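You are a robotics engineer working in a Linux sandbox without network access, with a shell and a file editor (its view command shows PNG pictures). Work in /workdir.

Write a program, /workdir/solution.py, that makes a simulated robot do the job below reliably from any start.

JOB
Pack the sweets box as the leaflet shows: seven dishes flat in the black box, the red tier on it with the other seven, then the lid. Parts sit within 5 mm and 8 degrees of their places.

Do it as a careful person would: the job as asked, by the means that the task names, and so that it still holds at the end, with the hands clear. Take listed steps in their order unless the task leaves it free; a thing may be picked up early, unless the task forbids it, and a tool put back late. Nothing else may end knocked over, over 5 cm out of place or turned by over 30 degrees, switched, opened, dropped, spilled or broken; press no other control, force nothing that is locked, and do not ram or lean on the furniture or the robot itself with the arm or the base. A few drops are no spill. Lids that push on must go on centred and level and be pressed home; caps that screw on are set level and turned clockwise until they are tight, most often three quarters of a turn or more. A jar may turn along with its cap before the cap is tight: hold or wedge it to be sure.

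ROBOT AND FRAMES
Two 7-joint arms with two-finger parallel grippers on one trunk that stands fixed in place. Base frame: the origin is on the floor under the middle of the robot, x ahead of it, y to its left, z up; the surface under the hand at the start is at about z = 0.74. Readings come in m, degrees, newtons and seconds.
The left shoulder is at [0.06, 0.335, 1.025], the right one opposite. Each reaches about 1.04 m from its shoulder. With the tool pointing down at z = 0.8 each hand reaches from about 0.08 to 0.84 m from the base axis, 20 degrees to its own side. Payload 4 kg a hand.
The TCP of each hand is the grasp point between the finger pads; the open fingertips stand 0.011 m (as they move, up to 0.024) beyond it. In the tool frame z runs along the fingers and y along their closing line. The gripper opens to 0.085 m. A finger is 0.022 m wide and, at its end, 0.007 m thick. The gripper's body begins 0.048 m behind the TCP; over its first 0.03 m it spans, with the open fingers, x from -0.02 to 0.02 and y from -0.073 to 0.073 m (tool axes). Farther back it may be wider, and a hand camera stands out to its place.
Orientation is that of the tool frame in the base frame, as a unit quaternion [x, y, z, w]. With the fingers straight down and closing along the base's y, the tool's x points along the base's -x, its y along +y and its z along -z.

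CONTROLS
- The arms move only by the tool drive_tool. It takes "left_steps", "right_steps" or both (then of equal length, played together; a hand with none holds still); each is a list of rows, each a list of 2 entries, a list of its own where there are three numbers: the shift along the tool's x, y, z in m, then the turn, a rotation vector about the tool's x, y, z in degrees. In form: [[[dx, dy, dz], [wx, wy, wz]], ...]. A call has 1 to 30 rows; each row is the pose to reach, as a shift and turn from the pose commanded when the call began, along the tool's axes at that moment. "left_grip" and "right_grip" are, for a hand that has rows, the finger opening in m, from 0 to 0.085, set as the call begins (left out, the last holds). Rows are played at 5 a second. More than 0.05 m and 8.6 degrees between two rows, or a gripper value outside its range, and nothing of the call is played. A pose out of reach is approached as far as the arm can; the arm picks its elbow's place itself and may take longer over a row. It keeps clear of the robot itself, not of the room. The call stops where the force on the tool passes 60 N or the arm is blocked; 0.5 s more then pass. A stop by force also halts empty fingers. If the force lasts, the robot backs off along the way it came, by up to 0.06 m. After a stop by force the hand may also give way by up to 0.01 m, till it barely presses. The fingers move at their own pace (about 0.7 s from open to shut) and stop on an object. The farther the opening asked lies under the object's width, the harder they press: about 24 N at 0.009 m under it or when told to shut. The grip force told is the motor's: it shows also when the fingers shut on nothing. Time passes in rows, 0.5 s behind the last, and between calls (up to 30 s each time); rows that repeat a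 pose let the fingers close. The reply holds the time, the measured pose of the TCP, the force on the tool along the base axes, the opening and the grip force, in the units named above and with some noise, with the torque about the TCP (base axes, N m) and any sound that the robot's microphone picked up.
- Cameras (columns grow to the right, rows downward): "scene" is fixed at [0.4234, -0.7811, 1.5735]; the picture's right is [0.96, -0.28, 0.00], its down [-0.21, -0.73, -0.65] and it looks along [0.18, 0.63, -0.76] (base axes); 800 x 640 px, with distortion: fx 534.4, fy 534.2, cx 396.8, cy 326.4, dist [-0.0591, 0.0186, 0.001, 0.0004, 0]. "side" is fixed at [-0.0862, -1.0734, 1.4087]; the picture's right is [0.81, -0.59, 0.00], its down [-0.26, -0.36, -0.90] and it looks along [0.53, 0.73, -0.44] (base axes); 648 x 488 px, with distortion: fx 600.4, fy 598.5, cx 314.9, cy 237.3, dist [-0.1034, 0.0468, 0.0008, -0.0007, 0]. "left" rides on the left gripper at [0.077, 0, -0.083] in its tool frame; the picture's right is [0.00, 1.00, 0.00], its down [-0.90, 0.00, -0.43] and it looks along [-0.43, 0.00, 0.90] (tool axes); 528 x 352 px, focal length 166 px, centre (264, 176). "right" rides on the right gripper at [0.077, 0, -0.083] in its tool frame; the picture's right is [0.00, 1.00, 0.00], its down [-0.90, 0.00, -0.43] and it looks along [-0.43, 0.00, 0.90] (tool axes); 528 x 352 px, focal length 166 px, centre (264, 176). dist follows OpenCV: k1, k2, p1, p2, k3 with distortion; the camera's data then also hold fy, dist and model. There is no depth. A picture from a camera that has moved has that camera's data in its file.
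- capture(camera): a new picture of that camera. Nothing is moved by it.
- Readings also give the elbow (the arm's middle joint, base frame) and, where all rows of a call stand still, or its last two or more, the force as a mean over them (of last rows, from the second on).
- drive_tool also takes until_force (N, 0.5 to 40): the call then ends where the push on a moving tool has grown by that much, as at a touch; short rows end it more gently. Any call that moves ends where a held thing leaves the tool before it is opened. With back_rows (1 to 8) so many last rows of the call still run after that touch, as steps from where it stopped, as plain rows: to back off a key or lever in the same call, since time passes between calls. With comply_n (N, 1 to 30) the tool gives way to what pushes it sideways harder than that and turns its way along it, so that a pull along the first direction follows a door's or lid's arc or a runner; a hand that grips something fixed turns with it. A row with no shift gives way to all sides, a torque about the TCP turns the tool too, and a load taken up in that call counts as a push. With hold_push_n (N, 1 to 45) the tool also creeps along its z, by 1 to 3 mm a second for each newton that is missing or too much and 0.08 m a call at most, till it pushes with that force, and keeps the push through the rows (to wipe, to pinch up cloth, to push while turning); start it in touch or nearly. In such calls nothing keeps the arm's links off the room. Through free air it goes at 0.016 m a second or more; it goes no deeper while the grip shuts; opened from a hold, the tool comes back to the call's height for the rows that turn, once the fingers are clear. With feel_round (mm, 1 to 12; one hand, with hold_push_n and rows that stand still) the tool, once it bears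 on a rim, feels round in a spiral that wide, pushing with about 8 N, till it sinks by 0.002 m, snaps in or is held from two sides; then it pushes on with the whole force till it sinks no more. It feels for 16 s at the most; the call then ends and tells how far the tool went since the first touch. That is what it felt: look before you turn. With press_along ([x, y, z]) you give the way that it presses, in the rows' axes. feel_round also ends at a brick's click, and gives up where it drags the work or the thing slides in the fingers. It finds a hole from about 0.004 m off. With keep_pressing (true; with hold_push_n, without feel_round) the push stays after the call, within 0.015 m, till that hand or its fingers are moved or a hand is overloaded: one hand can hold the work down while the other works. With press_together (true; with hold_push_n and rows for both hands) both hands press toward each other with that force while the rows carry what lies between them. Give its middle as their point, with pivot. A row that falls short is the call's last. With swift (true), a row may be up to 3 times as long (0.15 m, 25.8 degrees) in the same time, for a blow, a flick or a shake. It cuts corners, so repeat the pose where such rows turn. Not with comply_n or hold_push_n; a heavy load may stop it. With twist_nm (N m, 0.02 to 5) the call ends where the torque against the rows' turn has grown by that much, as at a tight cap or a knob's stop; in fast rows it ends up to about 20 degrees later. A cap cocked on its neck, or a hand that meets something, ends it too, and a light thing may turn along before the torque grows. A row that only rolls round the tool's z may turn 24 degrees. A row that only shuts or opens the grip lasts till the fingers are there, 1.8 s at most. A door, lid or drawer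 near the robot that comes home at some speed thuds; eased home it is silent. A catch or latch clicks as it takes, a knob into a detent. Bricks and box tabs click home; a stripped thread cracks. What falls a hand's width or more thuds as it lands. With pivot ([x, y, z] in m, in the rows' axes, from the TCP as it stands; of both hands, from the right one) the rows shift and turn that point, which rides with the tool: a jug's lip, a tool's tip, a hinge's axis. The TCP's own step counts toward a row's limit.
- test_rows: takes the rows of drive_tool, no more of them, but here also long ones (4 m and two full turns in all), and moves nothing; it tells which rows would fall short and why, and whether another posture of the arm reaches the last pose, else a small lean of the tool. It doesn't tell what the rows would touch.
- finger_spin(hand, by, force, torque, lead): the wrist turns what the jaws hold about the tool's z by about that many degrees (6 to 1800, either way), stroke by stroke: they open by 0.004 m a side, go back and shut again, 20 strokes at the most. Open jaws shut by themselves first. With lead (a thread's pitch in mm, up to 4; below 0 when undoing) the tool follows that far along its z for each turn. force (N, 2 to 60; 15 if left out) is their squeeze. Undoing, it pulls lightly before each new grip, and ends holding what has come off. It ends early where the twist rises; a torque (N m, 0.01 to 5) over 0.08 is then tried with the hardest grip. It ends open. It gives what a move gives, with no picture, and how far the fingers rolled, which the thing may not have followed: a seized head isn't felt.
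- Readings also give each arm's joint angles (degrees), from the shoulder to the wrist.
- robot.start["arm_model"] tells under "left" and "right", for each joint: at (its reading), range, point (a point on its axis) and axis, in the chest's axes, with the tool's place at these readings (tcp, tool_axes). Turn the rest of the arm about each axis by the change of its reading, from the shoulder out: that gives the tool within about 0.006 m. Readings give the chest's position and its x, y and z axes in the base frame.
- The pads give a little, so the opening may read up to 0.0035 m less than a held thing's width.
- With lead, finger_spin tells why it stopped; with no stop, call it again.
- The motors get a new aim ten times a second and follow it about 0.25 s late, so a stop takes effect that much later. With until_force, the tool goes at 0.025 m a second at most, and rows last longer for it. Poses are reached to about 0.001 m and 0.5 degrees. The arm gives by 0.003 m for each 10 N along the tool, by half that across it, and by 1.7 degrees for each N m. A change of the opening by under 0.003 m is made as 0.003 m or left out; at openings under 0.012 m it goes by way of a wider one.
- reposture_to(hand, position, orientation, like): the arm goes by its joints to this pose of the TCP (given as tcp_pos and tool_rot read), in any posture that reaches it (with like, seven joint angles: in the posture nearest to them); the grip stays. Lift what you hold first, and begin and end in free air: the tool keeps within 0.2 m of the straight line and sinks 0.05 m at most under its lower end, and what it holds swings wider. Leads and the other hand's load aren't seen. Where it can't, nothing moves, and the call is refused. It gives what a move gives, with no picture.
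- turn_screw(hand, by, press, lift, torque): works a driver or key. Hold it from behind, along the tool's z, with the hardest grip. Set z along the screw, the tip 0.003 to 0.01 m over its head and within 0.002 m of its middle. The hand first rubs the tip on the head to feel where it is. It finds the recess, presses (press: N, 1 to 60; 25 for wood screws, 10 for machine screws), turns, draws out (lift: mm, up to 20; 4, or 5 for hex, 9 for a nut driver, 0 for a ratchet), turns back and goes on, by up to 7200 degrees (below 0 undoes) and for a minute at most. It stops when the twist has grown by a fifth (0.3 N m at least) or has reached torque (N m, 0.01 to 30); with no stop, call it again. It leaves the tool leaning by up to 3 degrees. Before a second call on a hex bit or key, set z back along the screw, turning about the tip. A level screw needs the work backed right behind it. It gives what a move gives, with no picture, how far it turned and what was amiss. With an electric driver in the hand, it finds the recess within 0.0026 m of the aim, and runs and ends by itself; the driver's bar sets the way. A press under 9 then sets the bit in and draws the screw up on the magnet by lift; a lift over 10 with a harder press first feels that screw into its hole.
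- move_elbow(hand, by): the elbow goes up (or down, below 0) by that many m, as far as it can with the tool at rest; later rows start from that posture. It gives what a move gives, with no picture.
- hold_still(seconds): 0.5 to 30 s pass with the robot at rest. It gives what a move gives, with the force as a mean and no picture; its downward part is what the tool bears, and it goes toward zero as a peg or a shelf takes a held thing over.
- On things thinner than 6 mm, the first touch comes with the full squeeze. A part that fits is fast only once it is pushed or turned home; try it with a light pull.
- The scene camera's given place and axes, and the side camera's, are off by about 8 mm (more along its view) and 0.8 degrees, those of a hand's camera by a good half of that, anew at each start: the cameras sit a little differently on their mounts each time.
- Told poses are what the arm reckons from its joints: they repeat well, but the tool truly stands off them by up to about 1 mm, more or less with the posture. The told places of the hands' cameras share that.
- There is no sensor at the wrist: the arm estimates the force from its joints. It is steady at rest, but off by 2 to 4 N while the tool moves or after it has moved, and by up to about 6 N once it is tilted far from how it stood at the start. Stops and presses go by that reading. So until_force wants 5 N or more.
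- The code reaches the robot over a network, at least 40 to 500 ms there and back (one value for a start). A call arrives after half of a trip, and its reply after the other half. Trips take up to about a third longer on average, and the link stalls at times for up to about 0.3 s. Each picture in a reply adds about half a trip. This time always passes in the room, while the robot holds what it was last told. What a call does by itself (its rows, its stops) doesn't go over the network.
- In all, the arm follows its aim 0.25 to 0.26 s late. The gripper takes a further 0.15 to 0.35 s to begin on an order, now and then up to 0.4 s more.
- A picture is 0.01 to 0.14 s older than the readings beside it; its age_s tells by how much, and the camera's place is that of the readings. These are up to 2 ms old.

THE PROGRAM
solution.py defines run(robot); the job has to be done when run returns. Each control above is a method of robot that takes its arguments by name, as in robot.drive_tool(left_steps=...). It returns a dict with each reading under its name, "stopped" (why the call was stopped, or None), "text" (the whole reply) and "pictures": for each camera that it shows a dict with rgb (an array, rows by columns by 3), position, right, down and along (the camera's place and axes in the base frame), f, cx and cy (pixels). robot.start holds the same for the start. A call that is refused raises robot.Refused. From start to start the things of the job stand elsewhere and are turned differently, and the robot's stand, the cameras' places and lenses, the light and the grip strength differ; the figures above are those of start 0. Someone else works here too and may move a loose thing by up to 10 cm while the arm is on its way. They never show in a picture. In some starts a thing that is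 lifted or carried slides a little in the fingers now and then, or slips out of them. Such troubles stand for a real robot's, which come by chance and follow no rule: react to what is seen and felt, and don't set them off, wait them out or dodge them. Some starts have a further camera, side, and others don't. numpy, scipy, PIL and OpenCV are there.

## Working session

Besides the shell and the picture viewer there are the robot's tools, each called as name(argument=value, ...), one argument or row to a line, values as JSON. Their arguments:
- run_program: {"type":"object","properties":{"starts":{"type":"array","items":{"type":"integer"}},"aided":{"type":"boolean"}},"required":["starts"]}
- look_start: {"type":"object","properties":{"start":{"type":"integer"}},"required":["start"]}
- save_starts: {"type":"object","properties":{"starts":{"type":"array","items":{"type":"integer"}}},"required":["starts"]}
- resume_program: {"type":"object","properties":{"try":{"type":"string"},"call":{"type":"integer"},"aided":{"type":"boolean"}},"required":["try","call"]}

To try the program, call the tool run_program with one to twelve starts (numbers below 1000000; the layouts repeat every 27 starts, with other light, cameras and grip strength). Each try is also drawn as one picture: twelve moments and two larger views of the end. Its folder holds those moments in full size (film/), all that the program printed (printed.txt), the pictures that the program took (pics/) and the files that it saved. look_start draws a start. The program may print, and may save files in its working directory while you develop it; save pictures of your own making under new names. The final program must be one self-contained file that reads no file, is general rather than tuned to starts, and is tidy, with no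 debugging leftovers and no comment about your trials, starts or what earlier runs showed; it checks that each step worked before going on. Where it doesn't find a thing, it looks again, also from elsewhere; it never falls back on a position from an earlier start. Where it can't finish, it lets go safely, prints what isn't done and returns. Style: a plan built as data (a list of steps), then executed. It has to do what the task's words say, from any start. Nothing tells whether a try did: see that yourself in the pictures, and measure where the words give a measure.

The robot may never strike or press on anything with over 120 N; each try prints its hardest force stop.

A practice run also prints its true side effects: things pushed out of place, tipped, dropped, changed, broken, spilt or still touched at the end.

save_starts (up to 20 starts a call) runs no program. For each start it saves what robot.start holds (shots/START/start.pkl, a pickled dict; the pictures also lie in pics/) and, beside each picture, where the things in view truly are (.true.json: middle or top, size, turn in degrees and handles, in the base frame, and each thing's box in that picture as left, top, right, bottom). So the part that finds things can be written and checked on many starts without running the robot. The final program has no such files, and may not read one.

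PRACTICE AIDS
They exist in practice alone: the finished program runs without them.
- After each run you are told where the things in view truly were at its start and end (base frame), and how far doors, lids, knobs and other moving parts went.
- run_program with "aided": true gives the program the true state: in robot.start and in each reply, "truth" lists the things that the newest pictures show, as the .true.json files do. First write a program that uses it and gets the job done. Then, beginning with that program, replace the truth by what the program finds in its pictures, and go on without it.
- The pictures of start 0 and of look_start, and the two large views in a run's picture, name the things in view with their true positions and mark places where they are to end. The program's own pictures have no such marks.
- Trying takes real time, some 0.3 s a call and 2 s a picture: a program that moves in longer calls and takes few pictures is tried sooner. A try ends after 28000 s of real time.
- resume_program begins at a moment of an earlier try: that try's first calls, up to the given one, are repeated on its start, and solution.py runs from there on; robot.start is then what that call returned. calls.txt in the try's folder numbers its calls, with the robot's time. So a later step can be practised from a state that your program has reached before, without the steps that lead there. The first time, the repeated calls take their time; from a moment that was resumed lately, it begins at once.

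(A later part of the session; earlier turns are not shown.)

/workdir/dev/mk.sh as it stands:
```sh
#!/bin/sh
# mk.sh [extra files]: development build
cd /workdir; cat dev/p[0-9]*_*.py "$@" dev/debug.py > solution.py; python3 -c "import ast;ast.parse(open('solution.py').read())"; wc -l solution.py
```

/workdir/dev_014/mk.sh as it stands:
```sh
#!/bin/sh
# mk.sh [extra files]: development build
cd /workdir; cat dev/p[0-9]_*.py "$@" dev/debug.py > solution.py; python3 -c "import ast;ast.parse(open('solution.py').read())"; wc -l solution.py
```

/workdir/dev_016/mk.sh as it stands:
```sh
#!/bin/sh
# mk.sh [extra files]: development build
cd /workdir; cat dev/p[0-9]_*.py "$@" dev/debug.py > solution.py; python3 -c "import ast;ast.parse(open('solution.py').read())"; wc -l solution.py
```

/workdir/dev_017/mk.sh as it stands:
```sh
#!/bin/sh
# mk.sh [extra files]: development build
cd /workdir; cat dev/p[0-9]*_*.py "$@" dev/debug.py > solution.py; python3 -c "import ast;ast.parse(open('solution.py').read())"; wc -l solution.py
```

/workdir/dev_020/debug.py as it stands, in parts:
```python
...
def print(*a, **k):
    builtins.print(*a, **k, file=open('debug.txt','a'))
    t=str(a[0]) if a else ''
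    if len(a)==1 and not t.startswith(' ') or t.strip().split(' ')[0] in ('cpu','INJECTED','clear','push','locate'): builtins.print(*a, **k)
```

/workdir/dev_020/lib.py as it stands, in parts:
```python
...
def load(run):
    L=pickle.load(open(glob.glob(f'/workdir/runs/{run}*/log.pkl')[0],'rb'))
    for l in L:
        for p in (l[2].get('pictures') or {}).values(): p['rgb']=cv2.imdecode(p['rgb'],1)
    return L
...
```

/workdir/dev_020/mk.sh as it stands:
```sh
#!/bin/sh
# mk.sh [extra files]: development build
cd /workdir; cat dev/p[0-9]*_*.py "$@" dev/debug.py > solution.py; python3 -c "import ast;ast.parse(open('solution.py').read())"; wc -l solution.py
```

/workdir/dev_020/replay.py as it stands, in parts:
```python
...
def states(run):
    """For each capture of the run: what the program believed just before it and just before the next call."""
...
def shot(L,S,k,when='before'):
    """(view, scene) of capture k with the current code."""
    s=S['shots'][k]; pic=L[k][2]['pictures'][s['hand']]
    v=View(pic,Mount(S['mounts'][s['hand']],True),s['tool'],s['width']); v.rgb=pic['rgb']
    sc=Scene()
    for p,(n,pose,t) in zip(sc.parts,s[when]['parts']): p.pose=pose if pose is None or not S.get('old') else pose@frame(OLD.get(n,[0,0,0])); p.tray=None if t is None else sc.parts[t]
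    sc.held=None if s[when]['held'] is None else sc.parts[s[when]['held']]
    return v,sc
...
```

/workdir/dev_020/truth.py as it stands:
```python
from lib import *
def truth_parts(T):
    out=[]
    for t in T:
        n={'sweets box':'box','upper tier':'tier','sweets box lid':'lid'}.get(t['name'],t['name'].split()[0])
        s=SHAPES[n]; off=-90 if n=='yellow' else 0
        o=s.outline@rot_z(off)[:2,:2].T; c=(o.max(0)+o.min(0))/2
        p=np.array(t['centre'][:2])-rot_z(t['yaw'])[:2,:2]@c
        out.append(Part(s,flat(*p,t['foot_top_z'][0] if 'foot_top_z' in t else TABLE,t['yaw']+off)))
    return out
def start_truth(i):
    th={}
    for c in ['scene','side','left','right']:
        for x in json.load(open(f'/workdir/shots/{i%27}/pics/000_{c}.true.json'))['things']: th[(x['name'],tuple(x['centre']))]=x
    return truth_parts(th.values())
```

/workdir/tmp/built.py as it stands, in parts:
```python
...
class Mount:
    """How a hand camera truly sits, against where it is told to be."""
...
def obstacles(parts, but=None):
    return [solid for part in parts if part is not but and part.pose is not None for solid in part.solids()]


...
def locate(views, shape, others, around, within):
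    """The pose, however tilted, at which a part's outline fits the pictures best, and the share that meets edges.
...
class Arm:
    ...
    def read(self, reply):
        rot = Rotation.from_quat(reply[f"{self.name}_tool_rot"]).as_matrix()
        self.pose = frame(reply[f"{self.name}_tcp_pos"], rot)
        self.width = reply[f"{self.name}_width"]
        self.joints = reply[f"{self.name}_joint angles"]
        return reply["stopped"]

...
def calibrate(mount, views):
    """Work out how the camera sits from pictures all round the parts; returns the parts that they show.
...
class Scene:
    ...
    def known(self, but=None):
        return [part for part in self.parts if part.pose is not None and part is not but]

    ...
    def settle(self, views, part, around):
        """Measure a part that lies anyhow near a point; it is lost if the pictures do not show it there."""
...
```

run_program(
  starts=[3,13,25],
)

```text
start 3: the program ran to its end; ended at 331 s after 132 calls; force stops 0; side effects: none; picture: runs/023_start3/film.png
truly, at the start (base frame, m): sweets box middle [0.574, 0.148, 0.769], turned -76.0 degrees; upper tier middle [0.791, 0.324, 0.772], turned -65.0 degrees; sweets box lid middle [0.849, 0.05, 0.759], turned -77.0 degrees; red red date dish middle [0.477, 0.588, 0.762], turned -153.0 degrees; red red date dish middle [0.417, 0.392, 0.762], turned 101.0 degrees; green pumpkin seed dish middle [0.617, 0.338, 0.762], turned 18.0 degrees; blue dried plum dish middle [0.475, 0.267, 0.762], turned 6.0 degrees; white lotus seed dish middle [0.556, 0.438, 0.762], turned -4.0 degrees; yellow candied ginger dish middle [0.525, 0.36, 0.762], turned 10.0 degrees; yellow candied ginger dish middle [0.69, 0.503, 0.762],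 turned -59.0 degrees; teal melon seed dish middle [0.558, -0.259, 0.762], turned -156.0 degrees; teal melon seed dish middle [0.731, -0.071, 0.762], turned 15.0 degrees; purple longan dish middle [0.778, -0.169, 0.762], turned 84.0 degrees; purple longan dish middle [0.702, -0.342, 0.762], turned 81.0 degrees; pink peanut dish middle [0.576, -0.105, 0.762], turned 86.0 degrees; pink peanut dish middle [0.653, -0.077, 0.762], turned 90.0 degrees
truly, at the end (base frame, m): sweets box middle [0.574, 0.148, 0.769], turned -76.0 degrees; upper tier middle [0.575, 0.148, 0.824], turned -76.0 degrees; sweets box lid middle [0.575, 0.148, 0.869], turned -76.0 degrees; red red date dish middle [0.477, 0.588, 0.762], turned -153.0 degrees; red red date dish middle [0.417, 0.392, 0.762], turned 101.0 degrees; green pumpkin seed dish middle [0.617, 0.338, 0.762], turned 18.0 degrees; blue dried plum dish middle [0.475, 0.267, 0.762], turned 6.0 degrees; white lotus seed dish middle [0.556, 0.438, 0.762], turned -4.0 degrees; yellow candied ginger dish middle [0.525, 0.36, 0.762], turned 10.0 degrees; yellow candied ginger dish middle [0.69, 0.503, 0.762], turned -59.0 degrees; teal melon seed dish middle [0.558, -0.259, 0.762], turned -156.0 degrees; teal melon seed dish middle [0.731, -0.071, 0.762], turned 15.0 degrees; purple longan dish middle [0.778, -0.169, 0.762], turned 84.0 degrees; purple longan dish middle [0.702, -0.342, 0.762], turned 81.0 degrees; pink peanut dish middle [0.576, -0.105, 0.762], turned 86.0 degrees; pink peanut dish middle [0.653, -0.077, 0.762], turned 90.0 degrees
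INJECTED slip, tilt 0 call 42
move the tier part: the left arm was stopped (the thing left the tool)
   locate tier tilt 1 share 0.81 [0.602 0.187 0.796] call 51
INJECTED slip, tilt 0 call 85
move the lid part: the left arm was stopped (the thing left the tool)
INJECTED slip, tilt 0 call 98
move the lid part: the left arm was stopped (the thing left the tool)
   locate lid tilt 1 share 0.89 [0.622 0.121 0.856] call 107
The box is packed.
cpu 59 calls 133 pictures 40

start 13: the program ran to its end; ended at 638 s after 255 calls; force stops 0; side effects: none; picture: runs/023_start13/film.png
truly, at the start (base frame, m): sweets box middle [0.531, 0.065, 0.769], turned -84.0 degrees; upper tier middle [0.747, 0.209, 0.772], turned -174.0 degrees; sweets box lid middle [0.811, -0.026, 0.759], turned -79.0 degrees; red red date dish middle [0.443, 0.499, 0.762], turned -7.0 degrees; red red date dish middle [0.404, 0.308, 0.762], turned 97.0 degrees; green pumpkin seed dish middle [0.744, 0.404, 0.762], turned -86.0 degrees; blue dried plum dish middle [0.49, 0.208, 0.762], turned 12.0 degrees; white lotus seed dish middle [0.629, 0.366, 0.762], turned 13.0 degrees; yellow candied ginger dish middle [0.506, 0.315, 0.762], turned 0.0 degrees; yellow candied ginger dish middle [0.661, 0.542, 0.762], turned -71.0 degrees; teal melon seed dish middle [0.73, -0.344, 0.762], turned -171.0 degrees; teal melon seed dish middle [0.822, -0.214, 0.762], turned -162.0 degrees; purple longan dish middle [0.907, -0.205, 0.762], turned -175.0 degrees; purple longan dish middle [0.497, -0.149, 0.762], turned 3.0 degrees; pink peanut dish middle [0.609, -0.436, 0.762], turned -8.0 degrees; pink peanut dish middle [0.656, -0.099, 0.762], turned -39.0 degrees
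truly, at the end (base frame, m): sweets box middle [0.53, 0.065, 0.769], turned -85.0 degrees; upper tier middle [0.53, 0.066, 0.824], turned -175.0 degrees; sweets box lid middle [0.53, 0.066, 0.869], turned -85.0 degrees; red red date dish middle [0.443, 0.499, 0.762], turned -7.0 degrees; red red date dish middle [0.404, 0.308, 0.762], turned 97.0 degrees; green pumpkin seed dish middle [0.744, 0.404, 0.762], turned -86.0 degrees; blue dried plum dish middle [0.49, 0.208, 0.762], turned 12.0 degrees; white lotus seed dish middle [0.629, 0.366, 0.762], turned 13.0 degrees; yellow candied ginger dish middle [0.506, 0.315, 0.762], turned 0.0 degrees; yellow candied ginger dish middle [0.661, 0.542, 0.762], turned -71.0 degrees; teal melon seed dish middle [0.73, -0.344, 0.762], turned -171.0 degrees; teal melon seed dish middle [0.822, -0.214, 0.762], turned -162.0 degrees; purple longan dish middle [0.907, -0.205, 0.762], turned -175.0 degrees; purple longan dish middle [0.497, -0.149, 0.762], turned 3.0 degrees; pink peanut dish middle [0.609, -0.436, 0.762], turned -8.0 degrees; pink peanut dish middle [0.655, -0.101, 0.762], turned -39.0 degrees
INJECTED slip, tilt 0 call 43
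move the tier part: the left arm was stopped (the thing left the tool)
   locate tier tilt 0 share 0.80 [0.598 0.138 0.797] call 52
INJECTED slip, tilt 0 call 68
move the tier part: the left arm was stopped (the thing left the tool)
   locate tier tilt 1 share 0.82 [0.498 0.018 0.798] call 77
INJECTED slip, tilt 0 call 112
move the lid part: the right arm was stopped (the thing left the tool)
INJECTED slip, tilt 0 call 125
move the lid part: the right arm was stopped (the thing left the tool)
INJECTED slip, tilt 0 call 139
move the lid part: the right arm was stopped (the thing left the tool)
   locate lid tilt 14 share 0.89 [ 0.727 -0.012  0.763] call 147
INJECTED slip, tilt 0 call 167
move the lid part: the left arm was stopped (the thing left the tool)
   locate lid tilt 12 share 0.86 [ 0.727 -0.016  0.761] call 177
INJECTED slip, tilt 0 call 194
move the lid part: the left arm was stopped (the thing left the tool)
   locate lid tilt 1 share 0.87 [0.548 0.006 0.855] call 203
INJECTED slip, tilt 0 call 221
move the lid part: the left arm was stopped (the thing left the tool)
   locate lid tilt 0 share 0.88 [0.492 0.095 0.856] call 230
The box is packed.
cpu 97 calls 256 pictures 72

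start 25: the program ran to its end; ended at 382 s after 143 calls; force stops 0; side effects: none; picture: runs/023_start25/film.png
truly, at the start (base frame, m): sweets box middle [0.587, 0.05, 0.769], turned 4.0 degrees; upper tier middle [0.856, 0.222, 0.772], turned -82.0 degrees; sweets box lid middle [0.875, -0.013, 0.759], turned -88.0 degrees; red red date dish middle [0.597, 0.397, 0.762], turned 2.0 degrees; red red date dish middle [0.489, 0.361, 0.762], turned 93.0 degrees; green pumpkin seed dish middle [0.67, 0.298, 0.762], turned 4.0 degrees; blue dried plum dish middle [0.533, 0.196, 0.762], turned -13.0 degrees; white lotus seed dish middle [0.668, 0.558, 0.762], turned -147.0 degrees; yellow candied ginger dish middle [0.581, 0.289, 0.762], turned -1.0 degrees; yellow candied ginger dish middle [0.763, 0.43, 0.762], turned 41.0 degrees; teal melon seed dish middle [0.492, -0.281, 0.762], turned 16.0 degrees; teal melon seed dish middle [0.723, -0.194, 0.762], turned 1.0 degrees; purple longan dish middle [0.899, -0.209, 0.762], turned -102.0 degrees; purple longan dish middle [0.503, -0.163, 0.762], turned 5.0 degrees; pink peanut dish middle [0.695, -0.333, 0.762], turned 173.0 degrees; pink peanut dish middle [0.591, -0.129, 0.762], turned -1.0 degrees
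truly, at the end (base frame, m): sweets box middle [0.588, 0.05, 0.769], turned 4.0 degrees; upper tier middle [0.588, 0.05, 0.824], turned -86.0 degrees; sweets box lid middle [0.588, 0.05, 0.869], turned -86.0 degrees; red red date dish middle [0.597, 0.397, 0.762], turned 2.0 degrees; red red date dish middle [0.489, 0.361, 0.762], turned 93.0 degrees; green pumpkin seed dish middle [0.67, 0.298, 0.762], turned 4.0 degrees; blue dried plum dish middle [0.533, 0.196, 0.762], turned -13.0 degrees; white lotus seed dish middle [0.668, 0.558, 0.762], turned -147.0 degrees; yellow candied ginger dish middle [0.581, 0.289, 0.762], turned -1.0 degrees; yellow candied ginger dish middle [0.763, 0.43, 0.762], turned 41.0 degrees; teal melon seed dish middle [0.492, -0.281, 0.762], turned 16.0 degrees; teal melon seed dish middle [0.723, -0.194, 0.762], turned 1.0 degrees; purple longan dish middle [0.899, -0.209, 0.762], turned -102.0 degrees; purple longan dish middle [0.503, -0.163, 0.762], turned 5.0 degrees; pink peanut dish middle [0.695, -0.333, 0.762], turned 173.0 degrees; pink peanut dish middle [0.591, -0.129, 0.762], turned -1.0 degrees
INJECTED slip, tilt 0 call 54
move the tier part: the left arm was stopped (the thing left the tool)
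   locate tier tilt 0 share 0.82 [0.628 0.11  0.797] call 63
INJECTED slip, tilt 0 call 81
move the tier part: the left arm was stopped (the thing left the tool)
   locate tier tilt 0 share 0.83 [0.587 0.05  0.791] call 90
INJECTED slip, tilt 0 call 109
move the lid part: the right arm was stopped (the thing left the tool)
   locate lid tilt 2 share 0.79 [0.67  0.001 0.856] call 118
The box is packed.
cpu 77 calls 144 pictures 47
```

```bash
cd /workdir && rm -rf dev_023 && cp -r dev dev_023 && sh dev/mk.sh
```

```text
2113 solution.py
```

run_program(
  starts=[18,19,20,21,22,23,24,26],
)

```text
start 18: the program ran to its end; ended at 729 s after 305 calls; force stops 0; side effects: none; picture: runs/024_start18/film.png
truly, at the start (base frame, m): sweets box middle [0.546, -0.211, 0.769], turned -103.0 degrees; upper tier middle [0.853, -0.146, 0.772], turned 71.0 degrees; sweets box lid middle [0.772, -0.388, 0.759], turned -84.0 degrees; red red date dish middle [0.731, 0.195, 0.762], turned -91.0 degrees; red red date dish middle [0.527, 0.068, 0.762], turned 87.0 degrees; green pumpkin seed dish middle [0.684, -0.069, 0.762], turned -13.0 degrees; blue dried plum dish middle [0.555, -0.066, 0.762], turned -8.0 degrees; white lotus seed dish middle [0.705, 0.046, 0.762], turned -13.0 degrees; yellow candied ginger dish middle [0.608, 0.01, 0.762], turned -93.0 degrees; yellow candied ginger dish middle [0.821, 0.057, 0.762], turned 25.0 degrees; teal melon seed dish middle [0.429, -0.577, 0.762], turned 66.0 degrees; teal melon seed dish middle [0.705, -0.57, 0.762], turned 116.0 degrees; purple longan dish middle [0.559, -0.606, 0.762], turned -92.0 degrees; purple longan dish middle [0.425, -0.465, 0.762], turned -83.0 degrees; pink peanut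 dish middle [0.537, -0.467, 0.762], turned 145.0 degrees; pink peanut dish middle [0.525, -0.355, 0.762], turned 10.0 degrees
truly, at the end (base frame, m): sweets box middle [0.547, -0.211, 0.769], turned -103.0 degrees; upper tier middle [0.547, -0.211, 0.824], turned 77.0 degrees; sweets box lid middle [0.547, -0.211, 0.869], turned -103.0 degrees; red red date dish middle [0.557, -0.168, 0.768], turned -13.0 degrees; red red date dish middle [0.59, -0.221, 0.768], turned -103.0 degrees; green pumpkin seed dish middle [0.494, -0.244, 0.768], turned -103.0 degrees; blue dried plum dish middle [0.489, -0.176, 0.768], turned -103.0 degrees; white lotus seed dish middle [0.536, -0.253, 0.768], turned -103.0 degrees; yellow candied ginger dish middle [0.574, -0.284, 0.768], turned -13.0 degrees; yellow candied ginger dish middle [0.524, -0.206, 0.768], turned -103.0 degrees; teal melon seed dish middle [0.577, -0.273, 0.826], turned -103.0 degrees; teal melon seed dish middle [0.519, -0.148, 0.826], turned 77.0 degrees; purple longan dish middle [0.601, -0.166, 0.826], turned -103.0 degrees; purple longan dish middle [0.493, -0.254, 0.826], turned 77.0 degrees; pink peanut dish middle [0.609, -0.224, 0.826], turned -103.0 degrees; pink peanut dish middle [0.486, -0.197, 0.826], turned 77.0 degrees
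raise the hand: the left arm fell short
move the purple part: the fingers do not hold it
The box is packed.
cpu 58 calls 306 pictures 81

start 19: the program did not end by itself; ended at 179 s after 63 calls; force stops 0; side effects: none; picture: runs/024_start19/film.png
truly, at the start (base frame, m): sweets box middle [0.587, -0.04, 0.769], turned -103.0 degrees; upper tier middle [0.818, 0.126, 0.772], turned -93.0 degrees; sweets box lid middle [0.818, -0.166, 0.759], turned -99.0 degrees; red red date dish middle [0.615, 0.425, 0.762], turned 172.0 degrees; red red date dish middle [0.498, 0.222, 0.762], turned 88.0 degrees; green pumpkin seed dish middle [0.664, 0.132, 0.762], turned 3.0 degrees; blue dried plum dish middle [0.545, 0.11, 0.762], turned -1.0 degrees; white lotus seed dish middle [0.652, 0.258, 0.762], turned 13.0 degrees; yellow candied ginger dish middle [0.582, 0.177, 0.762], turned -6.0 degrees; yellow candied ginger dish middle [0.766, 0.284, 0.762], turned -7.0 degrees; teal melon seed dish middle [0.439, -0.493, 0.762], turned -87.0 degrees; teal melon seed dish middle [0.793, -0.337, 0.762], turned -45.0 degrees; purple longan dish middle [0.77, -0.488, 0.762], turned -108.0 degrees; purple longan dish middle [0.469, -0.26, 0.762], turned 154.0 degrees; pink peanut dish middle [0.525, -0.405, 0.762], turned 86.0 degrees; pink peanut dish middle [0.631, -0.207, 0.762], turned -10.0 degrees
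truly, at the end (base frame, m): sweets box middle [0.588, -0.04, 0.769], turned -103.0 degrees; upper tier middle [0.818, 0.126, 0.772], turned -93.0 degrees; sweets box lid middle [0.818, -0.166, 0.759], turned -99.0 degrees; red red date dish middle [0.632, -0.05, 0.768], turned -103.0 degrees; red red date dish middle [0.5, 0.222, 0.762], turned 91.0 degrees; green pumpkin seed dish middle [0.664, 0.132, 0.762], turned 3.0 degrees; blue dried plum dish middle [0.545, 0.11, 0.762], turned -1.0 degrees; white lotus seed dish middle [0.652, 0.258, 0.762], turned 13.0 degrees; yellow candied ginger dish middle [0.582, 0.177, 0.762], turned -6.0 degrees; yellow candied ginger dish middle [0.766, 0.284, 0.762], turned -7.0 degrees; teal melon seed dish middle [0.439, -0.493, 0.762], turned -87.0 degrees; teal melon seed dish middle [0.793, -0.337, 0.762], turned -45.0 degrees; purple longan dish middle [0.77, -0.488, 0.762], turned -108.0 degrees; purple longan dish middle [0.469, -0.26, 0.762], turned 154.0 degrees; pink peanut dish middle [0.525, -0.405, 0.762], turned 86.0 degrees; pink peanut dish middle [0.631, -0.207, 0.762], turned -10.0 degrees
move the red part: the left arm was stopped in row 5 (left hand): the held thing left the tool; the commanded pose is now the measured one

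start 20: the program ran to its end; ended at 716 s after 280 calls; force stops 0; side effects: none; picture: runs/024_start20/film.png
truly, at the start (base frame, m): sweets box middle [0.578, -0.026, 0.769], turned -82.0 degrees; upper tier middle [0.848, 0.067, 0.772], turned -101.0 degrees; sweets box lid middle [0.84, -0.174, 0.759], turned -100.0 degrees; red red date dish middle [0.56, 0.359, 0.762], turned -5.0 degrees; red red date dish middle [0.525, 0.265, 0.762], turned 85.0 degrees; green pumpkin seed dish middle [0.661, 0.155, 0.762], turned -32.0 degrees; blue dried plum dish middle [0.521, 0.129, 0.762], turned -1.0 degrees; white lotus seed dish middle [0.733, 0.26, 0.762], turned -15.0 degrees; yellow candied ginger dish middle [0.872, 0.224, 0.762], turned -88.0 degrees; yellow candied ginger dish middle [0.779, 0.43, 0.762], turned -39.0 degrees; teal melon seed dish middle [0.438, -0.379, 0.762], turned 176.0 degrees; teal melon seed dish middle [0.682, -0.249, 0.762], turned -14.0 degrees; purple longan dish middle [0.573, -0.453, 0.762], turned -178.0 degrees; purple longan dish middle [0.464, -0.259, 0.762], turned -178.0 degrees; pink peanut dish middle [0.605, -0.359, 0.762], turned 174.0 degrees; pink peanut dish middle [0.556, -0.265, 0.762], turned -109.0 degrees
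truly, at the end (base frame, m): sweets box middle [0.578, -0.026, 0.769], turned -82.0 degrees; upper tier middle [0.579, -0.026, 0.824], turned -82.0 degrees; sweets box lid middle [0.58, -0.026, 0.869], turned -82.0 degrees; red red date dish middle [0.623, -0.02, 0.768], turned -82.0 degrees; red red date dish middle [0.572, 0.017, 0.768], turned 9.0 degrees; green pumpkin seed dish middle [0.541, -0.077, 0.768], turned -82.0 degrees; blue dried plum dish middle [0.511, -0.014, 0.768], turned 98.0 degrees; white lotus seed dish middle [0.585, -0.07, 0.768], turned 8.0 degrees; yellow candied ginger dish middle [0.555, -0.03, 0.768], turned -82.0 degrees; yellow candied ginger dish middle [0.63, -0.085, 0.768], turned 8.0 degrees; teal melon seed dish middle [0.53, 0.022, 0.826], turned 98.0 degrees; teal melon seed dish middle [0.628, -0.075, 0.826], turned -82.0 degrees; purple longan dish middle [0.614, 0.035, 0.826], turned -82.0 degrees; purple longan dish middle [0.545, -0.087, 0.826], turned 98.0 degrees; pink peanut dish middle [0.642, -0.016, 0.826], turned -82.0 degrees; pink peanut dish middle [0.518, -0.035, 0.826], turned 98.0 degrees
The box is packed.
cpu 51 calls 281 pictures 71

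start 21: the program ran to its end; ended at 862 s after 337 calls; force stops 0; side effects: none; picture: runs/024_start21/film.png
truly, at the start (base frame, m): sweets box middle [0.566, -0.023, 0.769], turned -87.0 degrees; upper tier middle [0.875, 0.083, 0.772], turned 10.0 degrees; sweets box lid middle [0.833, -0.209, 0.759], turned -95.0 degrees; red red date dish middle [0.658, 0.402, 0.762], turned -27.0 degrees; red red date dish middle [0.512, 0.25, 0.762], turned 84.0 degrees; green pumpkin seed dish middle [0.695, 0.131, 0.762], turned -1.0 degrees; blue dried plum dish middle [0.555, 0.117, 0.762], turned -5.0 degrees; white lotus seed dish middle [0.627, 0.241, 0.762], turned 2.0 degrees; yellow candied ginger dish middle [0.616, 0.181, 0.762], turned -9.0 degrees; yellow candied ginger dish middle [0.869, 0.288, 0.762], turned 42.0 degrees; teal melon seed dish middle [0.468, -0.473, 0.762], turned 81.0 degrees; teal melon seed dish middle [0.703, -0.413, 0.762], turned -67.0 degrees; purple longan dish middle [0.604, -0.514, 0.762], turned -78.0 degrees; purple longan dish middle [0.475, -0.231, 0.762], turned -93.0 degrees; pink peanut dish middle [0.69, -0.278, 0.762], turned -86.0 degrees; pink peanut dish middle [0.604, -0.22, 0.762], turned -8.0 degrees
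truly, at the end (base frame, m): sweets box middle [0.567, -0.023, 0.769], turned -88.0 degrees; upper tier middle [0.567, -0.024, 0.824], turned 2.0 degrees; sweets box lid middle [0.567, -0.024, 0.869], turned -88.0 degrees; red red date dish middle [0.611, -0.022, 0.768], turned -88.0 degrees; red red date dish middle [0.565, 0.02, 0.768], turned 3.0 degrees; green pumpkin seed dish middle [0.524, -0.07, 0.768], turned -88.0 degrees; blue dried plum dish middle [0.502, -0.005, 0.768], turned 92.0 degrees; white lotus seed dish middle [0.568, -0.066, 0.768], turned 3.0 degrees; yellow candied ginger dish middle [0.613, -0.087, 0.768], turned 2.0 degrees; yellow candied ginger dish middle [0.545, -0.024, 0.768], turned -88.0 degrees; teal melon seed dish middle [0.524, 0.029, 0.826], turned 92.0 degrees; teal melon seed dish middle [0.613, -0.076, 0.826], turned -88.0 degrees; purple longan dish middle [0.527, -0.08, 0.826], turned 92.0 degrees; purple longan dish middle [0.608, 0.032, 0.826], turned -89.0 degrees; pink peanut dish middle [0.63, -0.021, 0.826], turned -87.0 degrees; pink peanut dish middle [0.505, -0.026, 0.826], turned 92.0 degrees
move the blue part: the left arm was stopped in row 6 (left hand): the held thing left the tool; the commanded pose is now the measured one
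move the yellow part: the hand has no room at its place
move the yellow part: the right arm was stopped in row 6 (right hand): the held thing left the tool; the commanded pose is now the measured one
move the teal part: the fingers do not hold it
The box is packed.
cpu 77 calls 338 pictures 88

start 22: the program ran to its end; ended at 615 s after 261 calls; force stops 0; side effects: none; picture: runs/024_start22/film.png
truly, at the start (base frame, m): sweets box middle [0.541, -0.014, 0.769], turned -92.0 degrees; upper tier middle [0.802, 0.083, 0.772], turned -78.0 degrees; sweets box lid middle [0.817, -0.236, 0.759], turned 10.0 degrees; red red date dish middle [0.61, 0.451, 0.762], turned -85.0 degrees; red red date dish middle [0.472, 0.288, 0.762], turned 82.0 degrees; green pumpkin seed dish middle [0.625, 0.154, 0.762], turned 8.0 degrees; blue dried plum dish middle [0.463, 0.147, 0.762], turned 12.0 degrees; white lotus seed dish middle [0.614, 0.274, 0.762], turned 13.0 degrees; yellow candied ginger dish middle [0.728, 0.407, 0.762], turned -107.0 degrees; yellow candied ginger dish middle [0.829, 0.261, 0.762], turned -156.0 degrees; teal melon seed dish middle [0.456, -0.481, 0.762], turned -1.0 degrees; teal melon seed dish middle [0.666, -0.247, 0.762], turned 0.0 degrees; purple longan dish middle [0.777, -0.445, 0.762], turned -39.0 degrees; purple longan dish middle [0.45, -0.206, 0.762], turned 131.0 degrees; pink peanut dish middle [0.556, -0.501, 0.762], turned -69.0 degrees; pink peanut dish middle [0.568, -0.182, 0.762], turned -146.0 degrees
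truly, at the end (base frame, m): sweets box middle [0.541, -0.014, 0.769], turned -92.0 degrees; upper tier middle [0.541, -0.014, 0.824], turned -92.0 degrees; sweets box lid middle [0.542, -0.014, 0.869], turned -2.0 degrees; red red date dish middle [0.585, -0.015, 0.768], turned -92.0 degrees; red red date dish middle [0.542, 0.03, 0.768], turned -2.0 degrees; green pumpkin seed dish middle [0.495, -0.057, 0.768], turned -92.0 degrees; blue dried plum dish middle [0.478, 0.01, 0.768], turned 89.0 degrees; white lotus seed dish middle [0.539, -0.057, 0.768], turned -1.0 degrees; yellow candied ginger dish middle [0.582, -0.081, 0.768], turned -2.0 degrees; yellow candied ginger dish middle [0.519, -0.014, 0.768], turned -92.0 degrees; teal melon seed dish middle [0.5, 0.043, 0.826], turned 88.0 degrees; teal melon seed dish middle [0.583, -0.071, 0.826], turned -92.0 degrees; purple longan dish middle [0.497, -0.067, 0.826], turned 88.0 degrees; purple longan dish middle [0.586, 0.039, 0.826], turned -92.0 degrees; pink peanut dish middle [0.605, -0.016, 0.826], turned -92.0 degrees; pink peanut dish middle [0.479, -0.012, 0.826], turned 88.0 degrees
The box is packed.
cpu 53 calls 262 pictures 70

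start 23: the program ran to its end; ended at 685 s after 295 calls; force stops 0; side effects: none; picture: runs/024_start23/film.png
truly, at the start (base frame, m): sweets box middle [0.567, -0.006, 0.769], turned -98.0 degrees; upper tier middle [0.818, 0.089, 0.772], turned -92.0 degrees; sweets box lid middle [0.836, -0.15, 0.759], turned -161.0 degrees; red red date dish middle [0.565, 0.355, 0.762], turned 3.0 degrees; red red date dish middle [0.471, 0.286, 0.762], turned 88.0 degrees; green pumpkin seed dish middle [0.644, 0.239, 0.762], turned -10.0 degrees; blue dried plum dish middle [0.525, 0.143, 0.762], turned 3.0 degrees; white lotus seed dish middle [0.809, 0.386, 0.762], turned -39.0 degrees; yellow candied ginger dish middle [0.584, 0.494, 0.762], turned 44.0 degrees; yellow candied ginger dish middle [0.747, 0.25, 0.762], turned 61.0 degrees; teal melon seed dish middle [0.522, -0.479, 0.762], turned 138.0 degrees; teal melon seed dish middle [0.669, -0.214, 0.762], turned -3.0 degrees; purple longan dish middle [0.728, -0.426, 0.762], turned -132.0 degrees; purple longan dish middle [0.466, -0.195, 0.762], turned -168.0 degrees; pink peanut dish middle [0.469, -0.312, 0.762], turned 169.0 degrees; pink peanut dish middle [0.582, -0.221, 0.762], turned 101.0 degrees
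truly, at the end (base frame, m): sweets box middle [0.567, -0.006, 0.769], turned -98.0 degrees; upper tier middle [0.568, -0.007, 0.824], turned -98.0 degrees; sweets box lid middle [0.569, -0.006, 0.869], turned 172.0 degrees; red red date dish middle [0.612, -0.012, 0.768], turned -98.0 degrees; red red date dish middle [0.574, 0.037, 0.768], turned -8.0 degrees; green pumpkin seed dish middle [0.517, -0.044, 0.768], turned -98.0 degrees; blue dried plum dish middle [0.507, 0.024, 0.768], turned 82.0 degrees; white lotus seed dish middle [0.56, -0.048, 0.768], turned -8.0 degrees; yellow candied ginger dish middle [0.6, -0.077, 0.768], turned -8.0 degrees; yellow candied ginger dish middle [0.545, -0.003, 0.768], turned -98.0 degrees; teal melon seed dish middle [0.603, -0.067, 0.826], turned -98.0 degrees; teal melon seed dish middle [0.533, 0.054, 0.826], turned 82.0 degrees; purple longan dish middle [0.518, -0.055, 0.826], turned 82.0 degrees; purple longan dish middle [0.618, 0.04, 0.826], turned -100.0 degrees; pink peanut dish middle [0.631, -0.016, 0.826], turned -98.0 degrees; pink peanut dish middle [0.506, 0.002, 0.826], turned 82.0 degrees
move the yellow part: the left arm was stopped in row 13 (left hand): the held thing left the tool; the commanded pose is now the measured one
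move the lid part: the right arm was stopped in row 5 (right hand): the held thing left the tool; the commanded pose is now the measured one
The box is packed.
cpu 62 calls 296 pictures 76

start 24: the program ran to its end; ended at 864 s after 345 calls; force stops 0; side effects: none; picture: runs/024_start24/film.png
truly, at the start (base frame, m): sweets box middle [0.581, 0.03, 0.769], turned -84.0 degrees; upper tier middle [0.811, 0.143, 0.772], turned -99.0 degrees; sweets box lid middle [0.816, -0.094, 0.759], turned -94.0 degrees; red red date dish middle [0.571, 0.359, 0.762], turned -11.0 degrees; red red date dish middle [0.471, 0.313, 0.762], turned 90.0 degrees; green pumpkin seed dish middle [0.645, 0.19, 0.762], turned -2.0 degrees; blue dried plum dish middle [0.512, 0.183, 0.762], turned 1.0 degrees; white lotus seed dish middle [0.895, 0.312, 0.762], turned -177.0 degrees; yellow candied ginger dish middle [0.572, 0.261, 0.762], turned 4.0 degrees; yellow candied ginger dish middle [0.719, 0.336, 0.762], turned -151.0 degrees; teal melon seed dish middle [0.466, -0.312, 0.762], turned 95.0 degrees; teal melon seed dish middle [0.807, -0.277, 0.762], turned -3.0 degrees; purple longan dish middle [0.619, -0.425, 0.762], turned -152.0 degrees; purple longan dish middle [0.499, -0.188, 0.762], turned 50.0 degrees; pink peanut dish middle [0.501, -0.441, 0.762], turned 87.0 degrees; pink peanut dish middle [0.62, -0.142, 0.762], turned 96.0 degrees
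truly, at the end (base frame, m): sweets box middle [0.581, 0.03, 0.769], turned -84.0 degrees; upper tier middle [0.581, 0.03, 0.824], turned -84.0 degrees; sweets box lid middle [0.581, 0.03, 0.869], turned -84.0 degrees; red red date dish middle [0.626, 0.035, 0.768], turned -84.0 degrees; red red date dish middle [0.577, 0.074, 0.768], turned 6.0 degrees; green pumpkin seed dish middle [0.542, -0.019, 0.768], turned -84.0 degrees; blue dried plum dish middle [0.515, 0.045, 0.768], turned 96.0 degrees; white lotus seed dish middle [0.586, -0.013, 0.768], turned 96.0 degrees; yellow candied ginger dish middle [0.631, -0.03, 0.768], turned 6.0 degrees; yellow candied ginger dish middle [0.559, 0.027, 0.768], turned -84.0 degrees; teal melon seed dish middle [0.63, -0.02, 0.826], turned -84.0 degrees; teal melon seed dish middle [0.533, 0.081, 0.826], turned 96.0 degrees; purple longan dish middle [0.546, -0.029, 0.826], turned 96.0 degrees; purple longan dish middle [0.618, 0.09, 0.826], turned -84.0 degrees; pink peanut dish middle [0.644, 0.037, 0.826], turned -84.0 degrees; pink peanut dish middle [0.519, 0.023, 0.826], turned 96.0 degrees
move the red part: the left arm was stopped in row 7 (left hand): the held thing left the tool; the commanded pose is now the measured one
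move the yellow part: the hand has no room at its place
move the teal part: the right arm was stopped in row 18 (right hand): the held thing left the tool; the commanded pose is now the measured one
The box is packed.
cpu 74 calls 346 pictures 97

start 26: the program ran to its end; ended at 755 s after 292 calls; force stops 0; side effects: none; picture: runs/024_start26/film.png
truly, at the start (base frame, m): sweets box middle [0.61, -0.035, 0.769], turned -87.0 degrees; upper tier middle [0.855, 0.129, 0.772], turned 101.0 degrees; sweets box lid middle [0.855, -0.127, 0.759], turned -90.0 degrees; red red date dish middle [0.519, 0.435, 0.762], turned -180.0 degrees; red red date dish middle [0.497, 0.273, 0.762], turned 91.0 degrees; green pumpkin seed dish middle [0.659, 0.132, 0.762], turned 12.0 degrees; blue dried plum dish middle [0.532, 0.106, 0.762], turned -2.0 degrees; white lotus seed dish middle [0.682, 0.35, 0.762], turned 40.0 degrees; yellow candied ginger dish middle [0.656, 0.248, 0.762], turned -10.0 degrees; yellow candied ginger dish middle [0.821, 0.35, 0.762], turned 111.0 degrees; teal melon seed dish middle [0.479, -0.35, 0.762], turned -164.0 degrees; teal melon seed dish middle [0.703, -0.209, 0.762], turned -12.0 degrees; purple longan dish middle [0.748, -0.379, 0.762], turned -8.0 degrees; purple longan dish middle [0.484, -0.222, 0.762], turned 12.0 degrees; pink peanut dish middle [0.488, -0.488, 0.762], turned 53.0 degrees; pink peanut dish middle [0.591, -0.186, 0.762], turned -172.0 degrees
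truly, at the end (base frame, m): sweets box middle [0.61, -0.035, 0.769], turned -87.0 degrees; upper tier middle [0.61, -0.036, 0.824], turned 93.0 degrees; sweets box lid middle [0.61, -0.036, 0.869], turned -88.0 degrees; red red date dish middle [0.653, -0.034, 0.768], turned -87.0 degrees; red red date dish middle [0.608, 0.007, 0.768], turned 3.0 degrees; green pumpkin seed dish middle [0.567, -0.082, 0.768], turned -87.0 degrees; blue dried plum dish middle [0.545, -0.017, 0.768], turned 92.0 degrees; white lotus seed dish middle [0.612, -0.079, 0.768], turned 2.0 degrees; yellow candied ginger dish middle [0.587, -0.037, 0.768], turned -88.0 degrees; yellow candied ginger dish middle [0.656, -0.099, 0.768], turned 3.0 degrees; teal melon seed dish middle [0.655, -0.089, 0.826], turned -87.0 degrees; teal melon seed dish middle [0.565, 0.017, 0.826], turned 93.0 degrees; purple longan dish middle [0.57, -0.092, 0.826], turned 92.0 degrees; purple longan dish middle [0.65, 0.02, 0.826], turned -87.0 degrees; pink peanut dish middle [0.547, -0.039, 0.826], turned 92.0 degrees; pink peanut dish middle [0.673, -0.033, 0.826], turned -88.0 degrees
The box is packed.
cpu 60 calls 293 pictures 74
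```

```bash
cd /workdir && ls -la runs/024_start19 | cut -c24-; cat runs/024_start19/printed.txt | tail -5; tail -6 runs/024_start19/debug.txt; tail -8 runs/024_start19/calls.txt | cut -c1-200; ls -la --time-style=full-iso runs/024_start19/pics | tail -4 | cut -c24-; ls -ld --time-style=full-iso runs/024_*/film.png | cut -c24-; free -m; cat /sys/fs/cgroup/memory.max /sys/fs/cgroup/memory.events 2>/dev/null; dmesg 2>/dev/null | tail -3; ulimit -a | grep -E "mem|cpu"
```

```text
nt    4096 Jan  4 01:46 .
nt    4096 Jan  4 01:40 ..
nt    1284 Jan  1  1970 calls.txt
nt     726 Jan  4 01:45 debug.txt
nt    4096 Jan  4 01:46 film
nt 1447212 Jan  1  1970 film.png
nt    4096 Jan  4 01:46 pics
nt     139 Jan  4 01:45 printed.txt
nt  104535 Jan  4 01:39 solution.py
move the red part: the left arm was stopped in row 5 (left hand): the held thing left the tool; the commanded pose is now the measured one
      gauge 0.91 120 [0.9 -0.3 -0.2 -0.0 -0.0 0.2] 0.90 123 [0.7 -0.4 -0.6 -0.3 -0.1 0.3]
   after [0.9 -0.3 -0.2 -0.0 -0.0 0.2]
put the red dish into the box left True 0.5 tilt 0 call 47
   pick off [0.2 2.5 -0.8 -0.0 -0.1 -0.2]
move the red part: the left arm was stopped in row 5 (left hand): the held thing left the tool; the commanded pose is now the measured one
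   found red call 57 [3.3 0.2 -41.7 0.2 -0.1 2.4]
56 163.4 s capture
57 166.1 s drive_tool
58 166.2 s capture
59 170.5 s drive_tool
60 170.7 s capture
61 177.4 s drive_tool
62 178.8 s drive_tool
63 178.9 s capture
t    201 1970-01-01 00:00:00.000000000 +0000 078_left.json
t 290413 1970-01-01 00:00:00.000000000 +0000 078_left.png
t    198 1970-01-01 00:00:00.000000000 +0000 082_left.json
t 296745 1970-01-01 00:00:00.000000000 +0000 082_left.png
t 1377643 1970-01-01 00:00:00.000000000 +0000 runs/024_start18/film.png
t 1447212 1970-01-01 00:00:00.000000000 +0000 runs/024_start19/film.png
t 1229322 1970-01-01 00:00:00.000000000 +0000 runs/024_start20/film.png
t 1381073 1970-01-01 00:00:00.000000000 +0000 runs/024_start21/film.png
t 1395058 1970-01-01 00:00:00.000000000 +0000 runs/024_start22/film.png
t 1375521 1970-01-01 00:00:00.000000000 +0000 runs/024_start23/film.png
t 1348594 1970-01-01 00:00:00.000000000 +0000 runs/024_start24/film.png
t 1380945 1970-01-01 00:00:00.000000000 +0000 runs/024_start26/film.png
               total        used        free      shared  buff/cache   available
Mem:            3984         325        3619          13         261        3658
Swap:              0           0           0
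max locked memory           (kbytes, -l) 8192
max memory size             (kbytes, -m) unlimited
cpu time                   (seconds, -t) unlimited
virtual memory              (kbytes, -v) unlimited
```

```bash
cd /workdir && cat > tmp/mem.py <<'EOF'
import sys,resource,tracemalloc; sys.path.insert(0,'/workdir/dev')
from replay import *
rss=lambda: resource.getrusage(resource.RUSAGE_SELF).ru_maxrss//1024
print('import',rss())
run='024_start24'; L=load(run); S=states(run); ks=sorted(S['shots']); print('loaded',rss())
txt=open(f'runs/{run}/debug.txt').read(); k0=int(txt.split('found red call ')[1].split()[0])
k3=[k for k in ks if k>=k0][:3]; vs=[shot(L,S,k)[0] for k in k3]; sc=shot(L,S,k3[0])[1]
sv=[shot(L,S,k)[0] for k in ks[:7]]; m=Mount()
for v in sv: v.mount=m
part=min((p for p in sc.known() if p.name=='red'),key=lambda p:np.linalg.norm((p.pose-vs[0].tool)[:2,3]))
del L
tracemalloc.start()
def go(name,f):
    tracemalloc.reset_peak(); t=time.process_time(); f(); print(name,'peak MB',tracemalloc.get_traced_memory()[1]>>20,'kept',tracemalloc.get_traced_memory()[0]>>20,'rss',rss(),'t %.1f'%(time.process_time()-t))
go('calibrate',lambda: calibrate(m,sv))
go('settle',lambda: sc.settle(vs,part,part.middle))
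go('locate far',lambda: locate(vs,part.shape,obstacles(sc.parts,part),part.middle,0.26))
go('locate tier',lambda: locate(vs,sc.tier.shape,obstacles(sc.parts,sc.tier),part.middle,0.26))
EOF
OMP_NUM_THREADS=1 python3 tmp/mem.py
```

```text
import 92
loaded 156
calibrate peak MB 379 kept 0 rss 536 t 33.5
   settle red tilt 1 share 0.82 [0.45  0.308 0.754]
   settle refined tilt 0.2 share 0.90 [0.45  0.307 0.754]
   settle refined tilt 0.2 share 0.90 [0.45  0.307 0.754]
settle peak MB 496 kept 0 rss 841 t 6.3
locate far peak MB 496 kept 0 rss 842 t 6.0
locate tier peak MB 1536 kept 0 rss 1853 t 6.1
```

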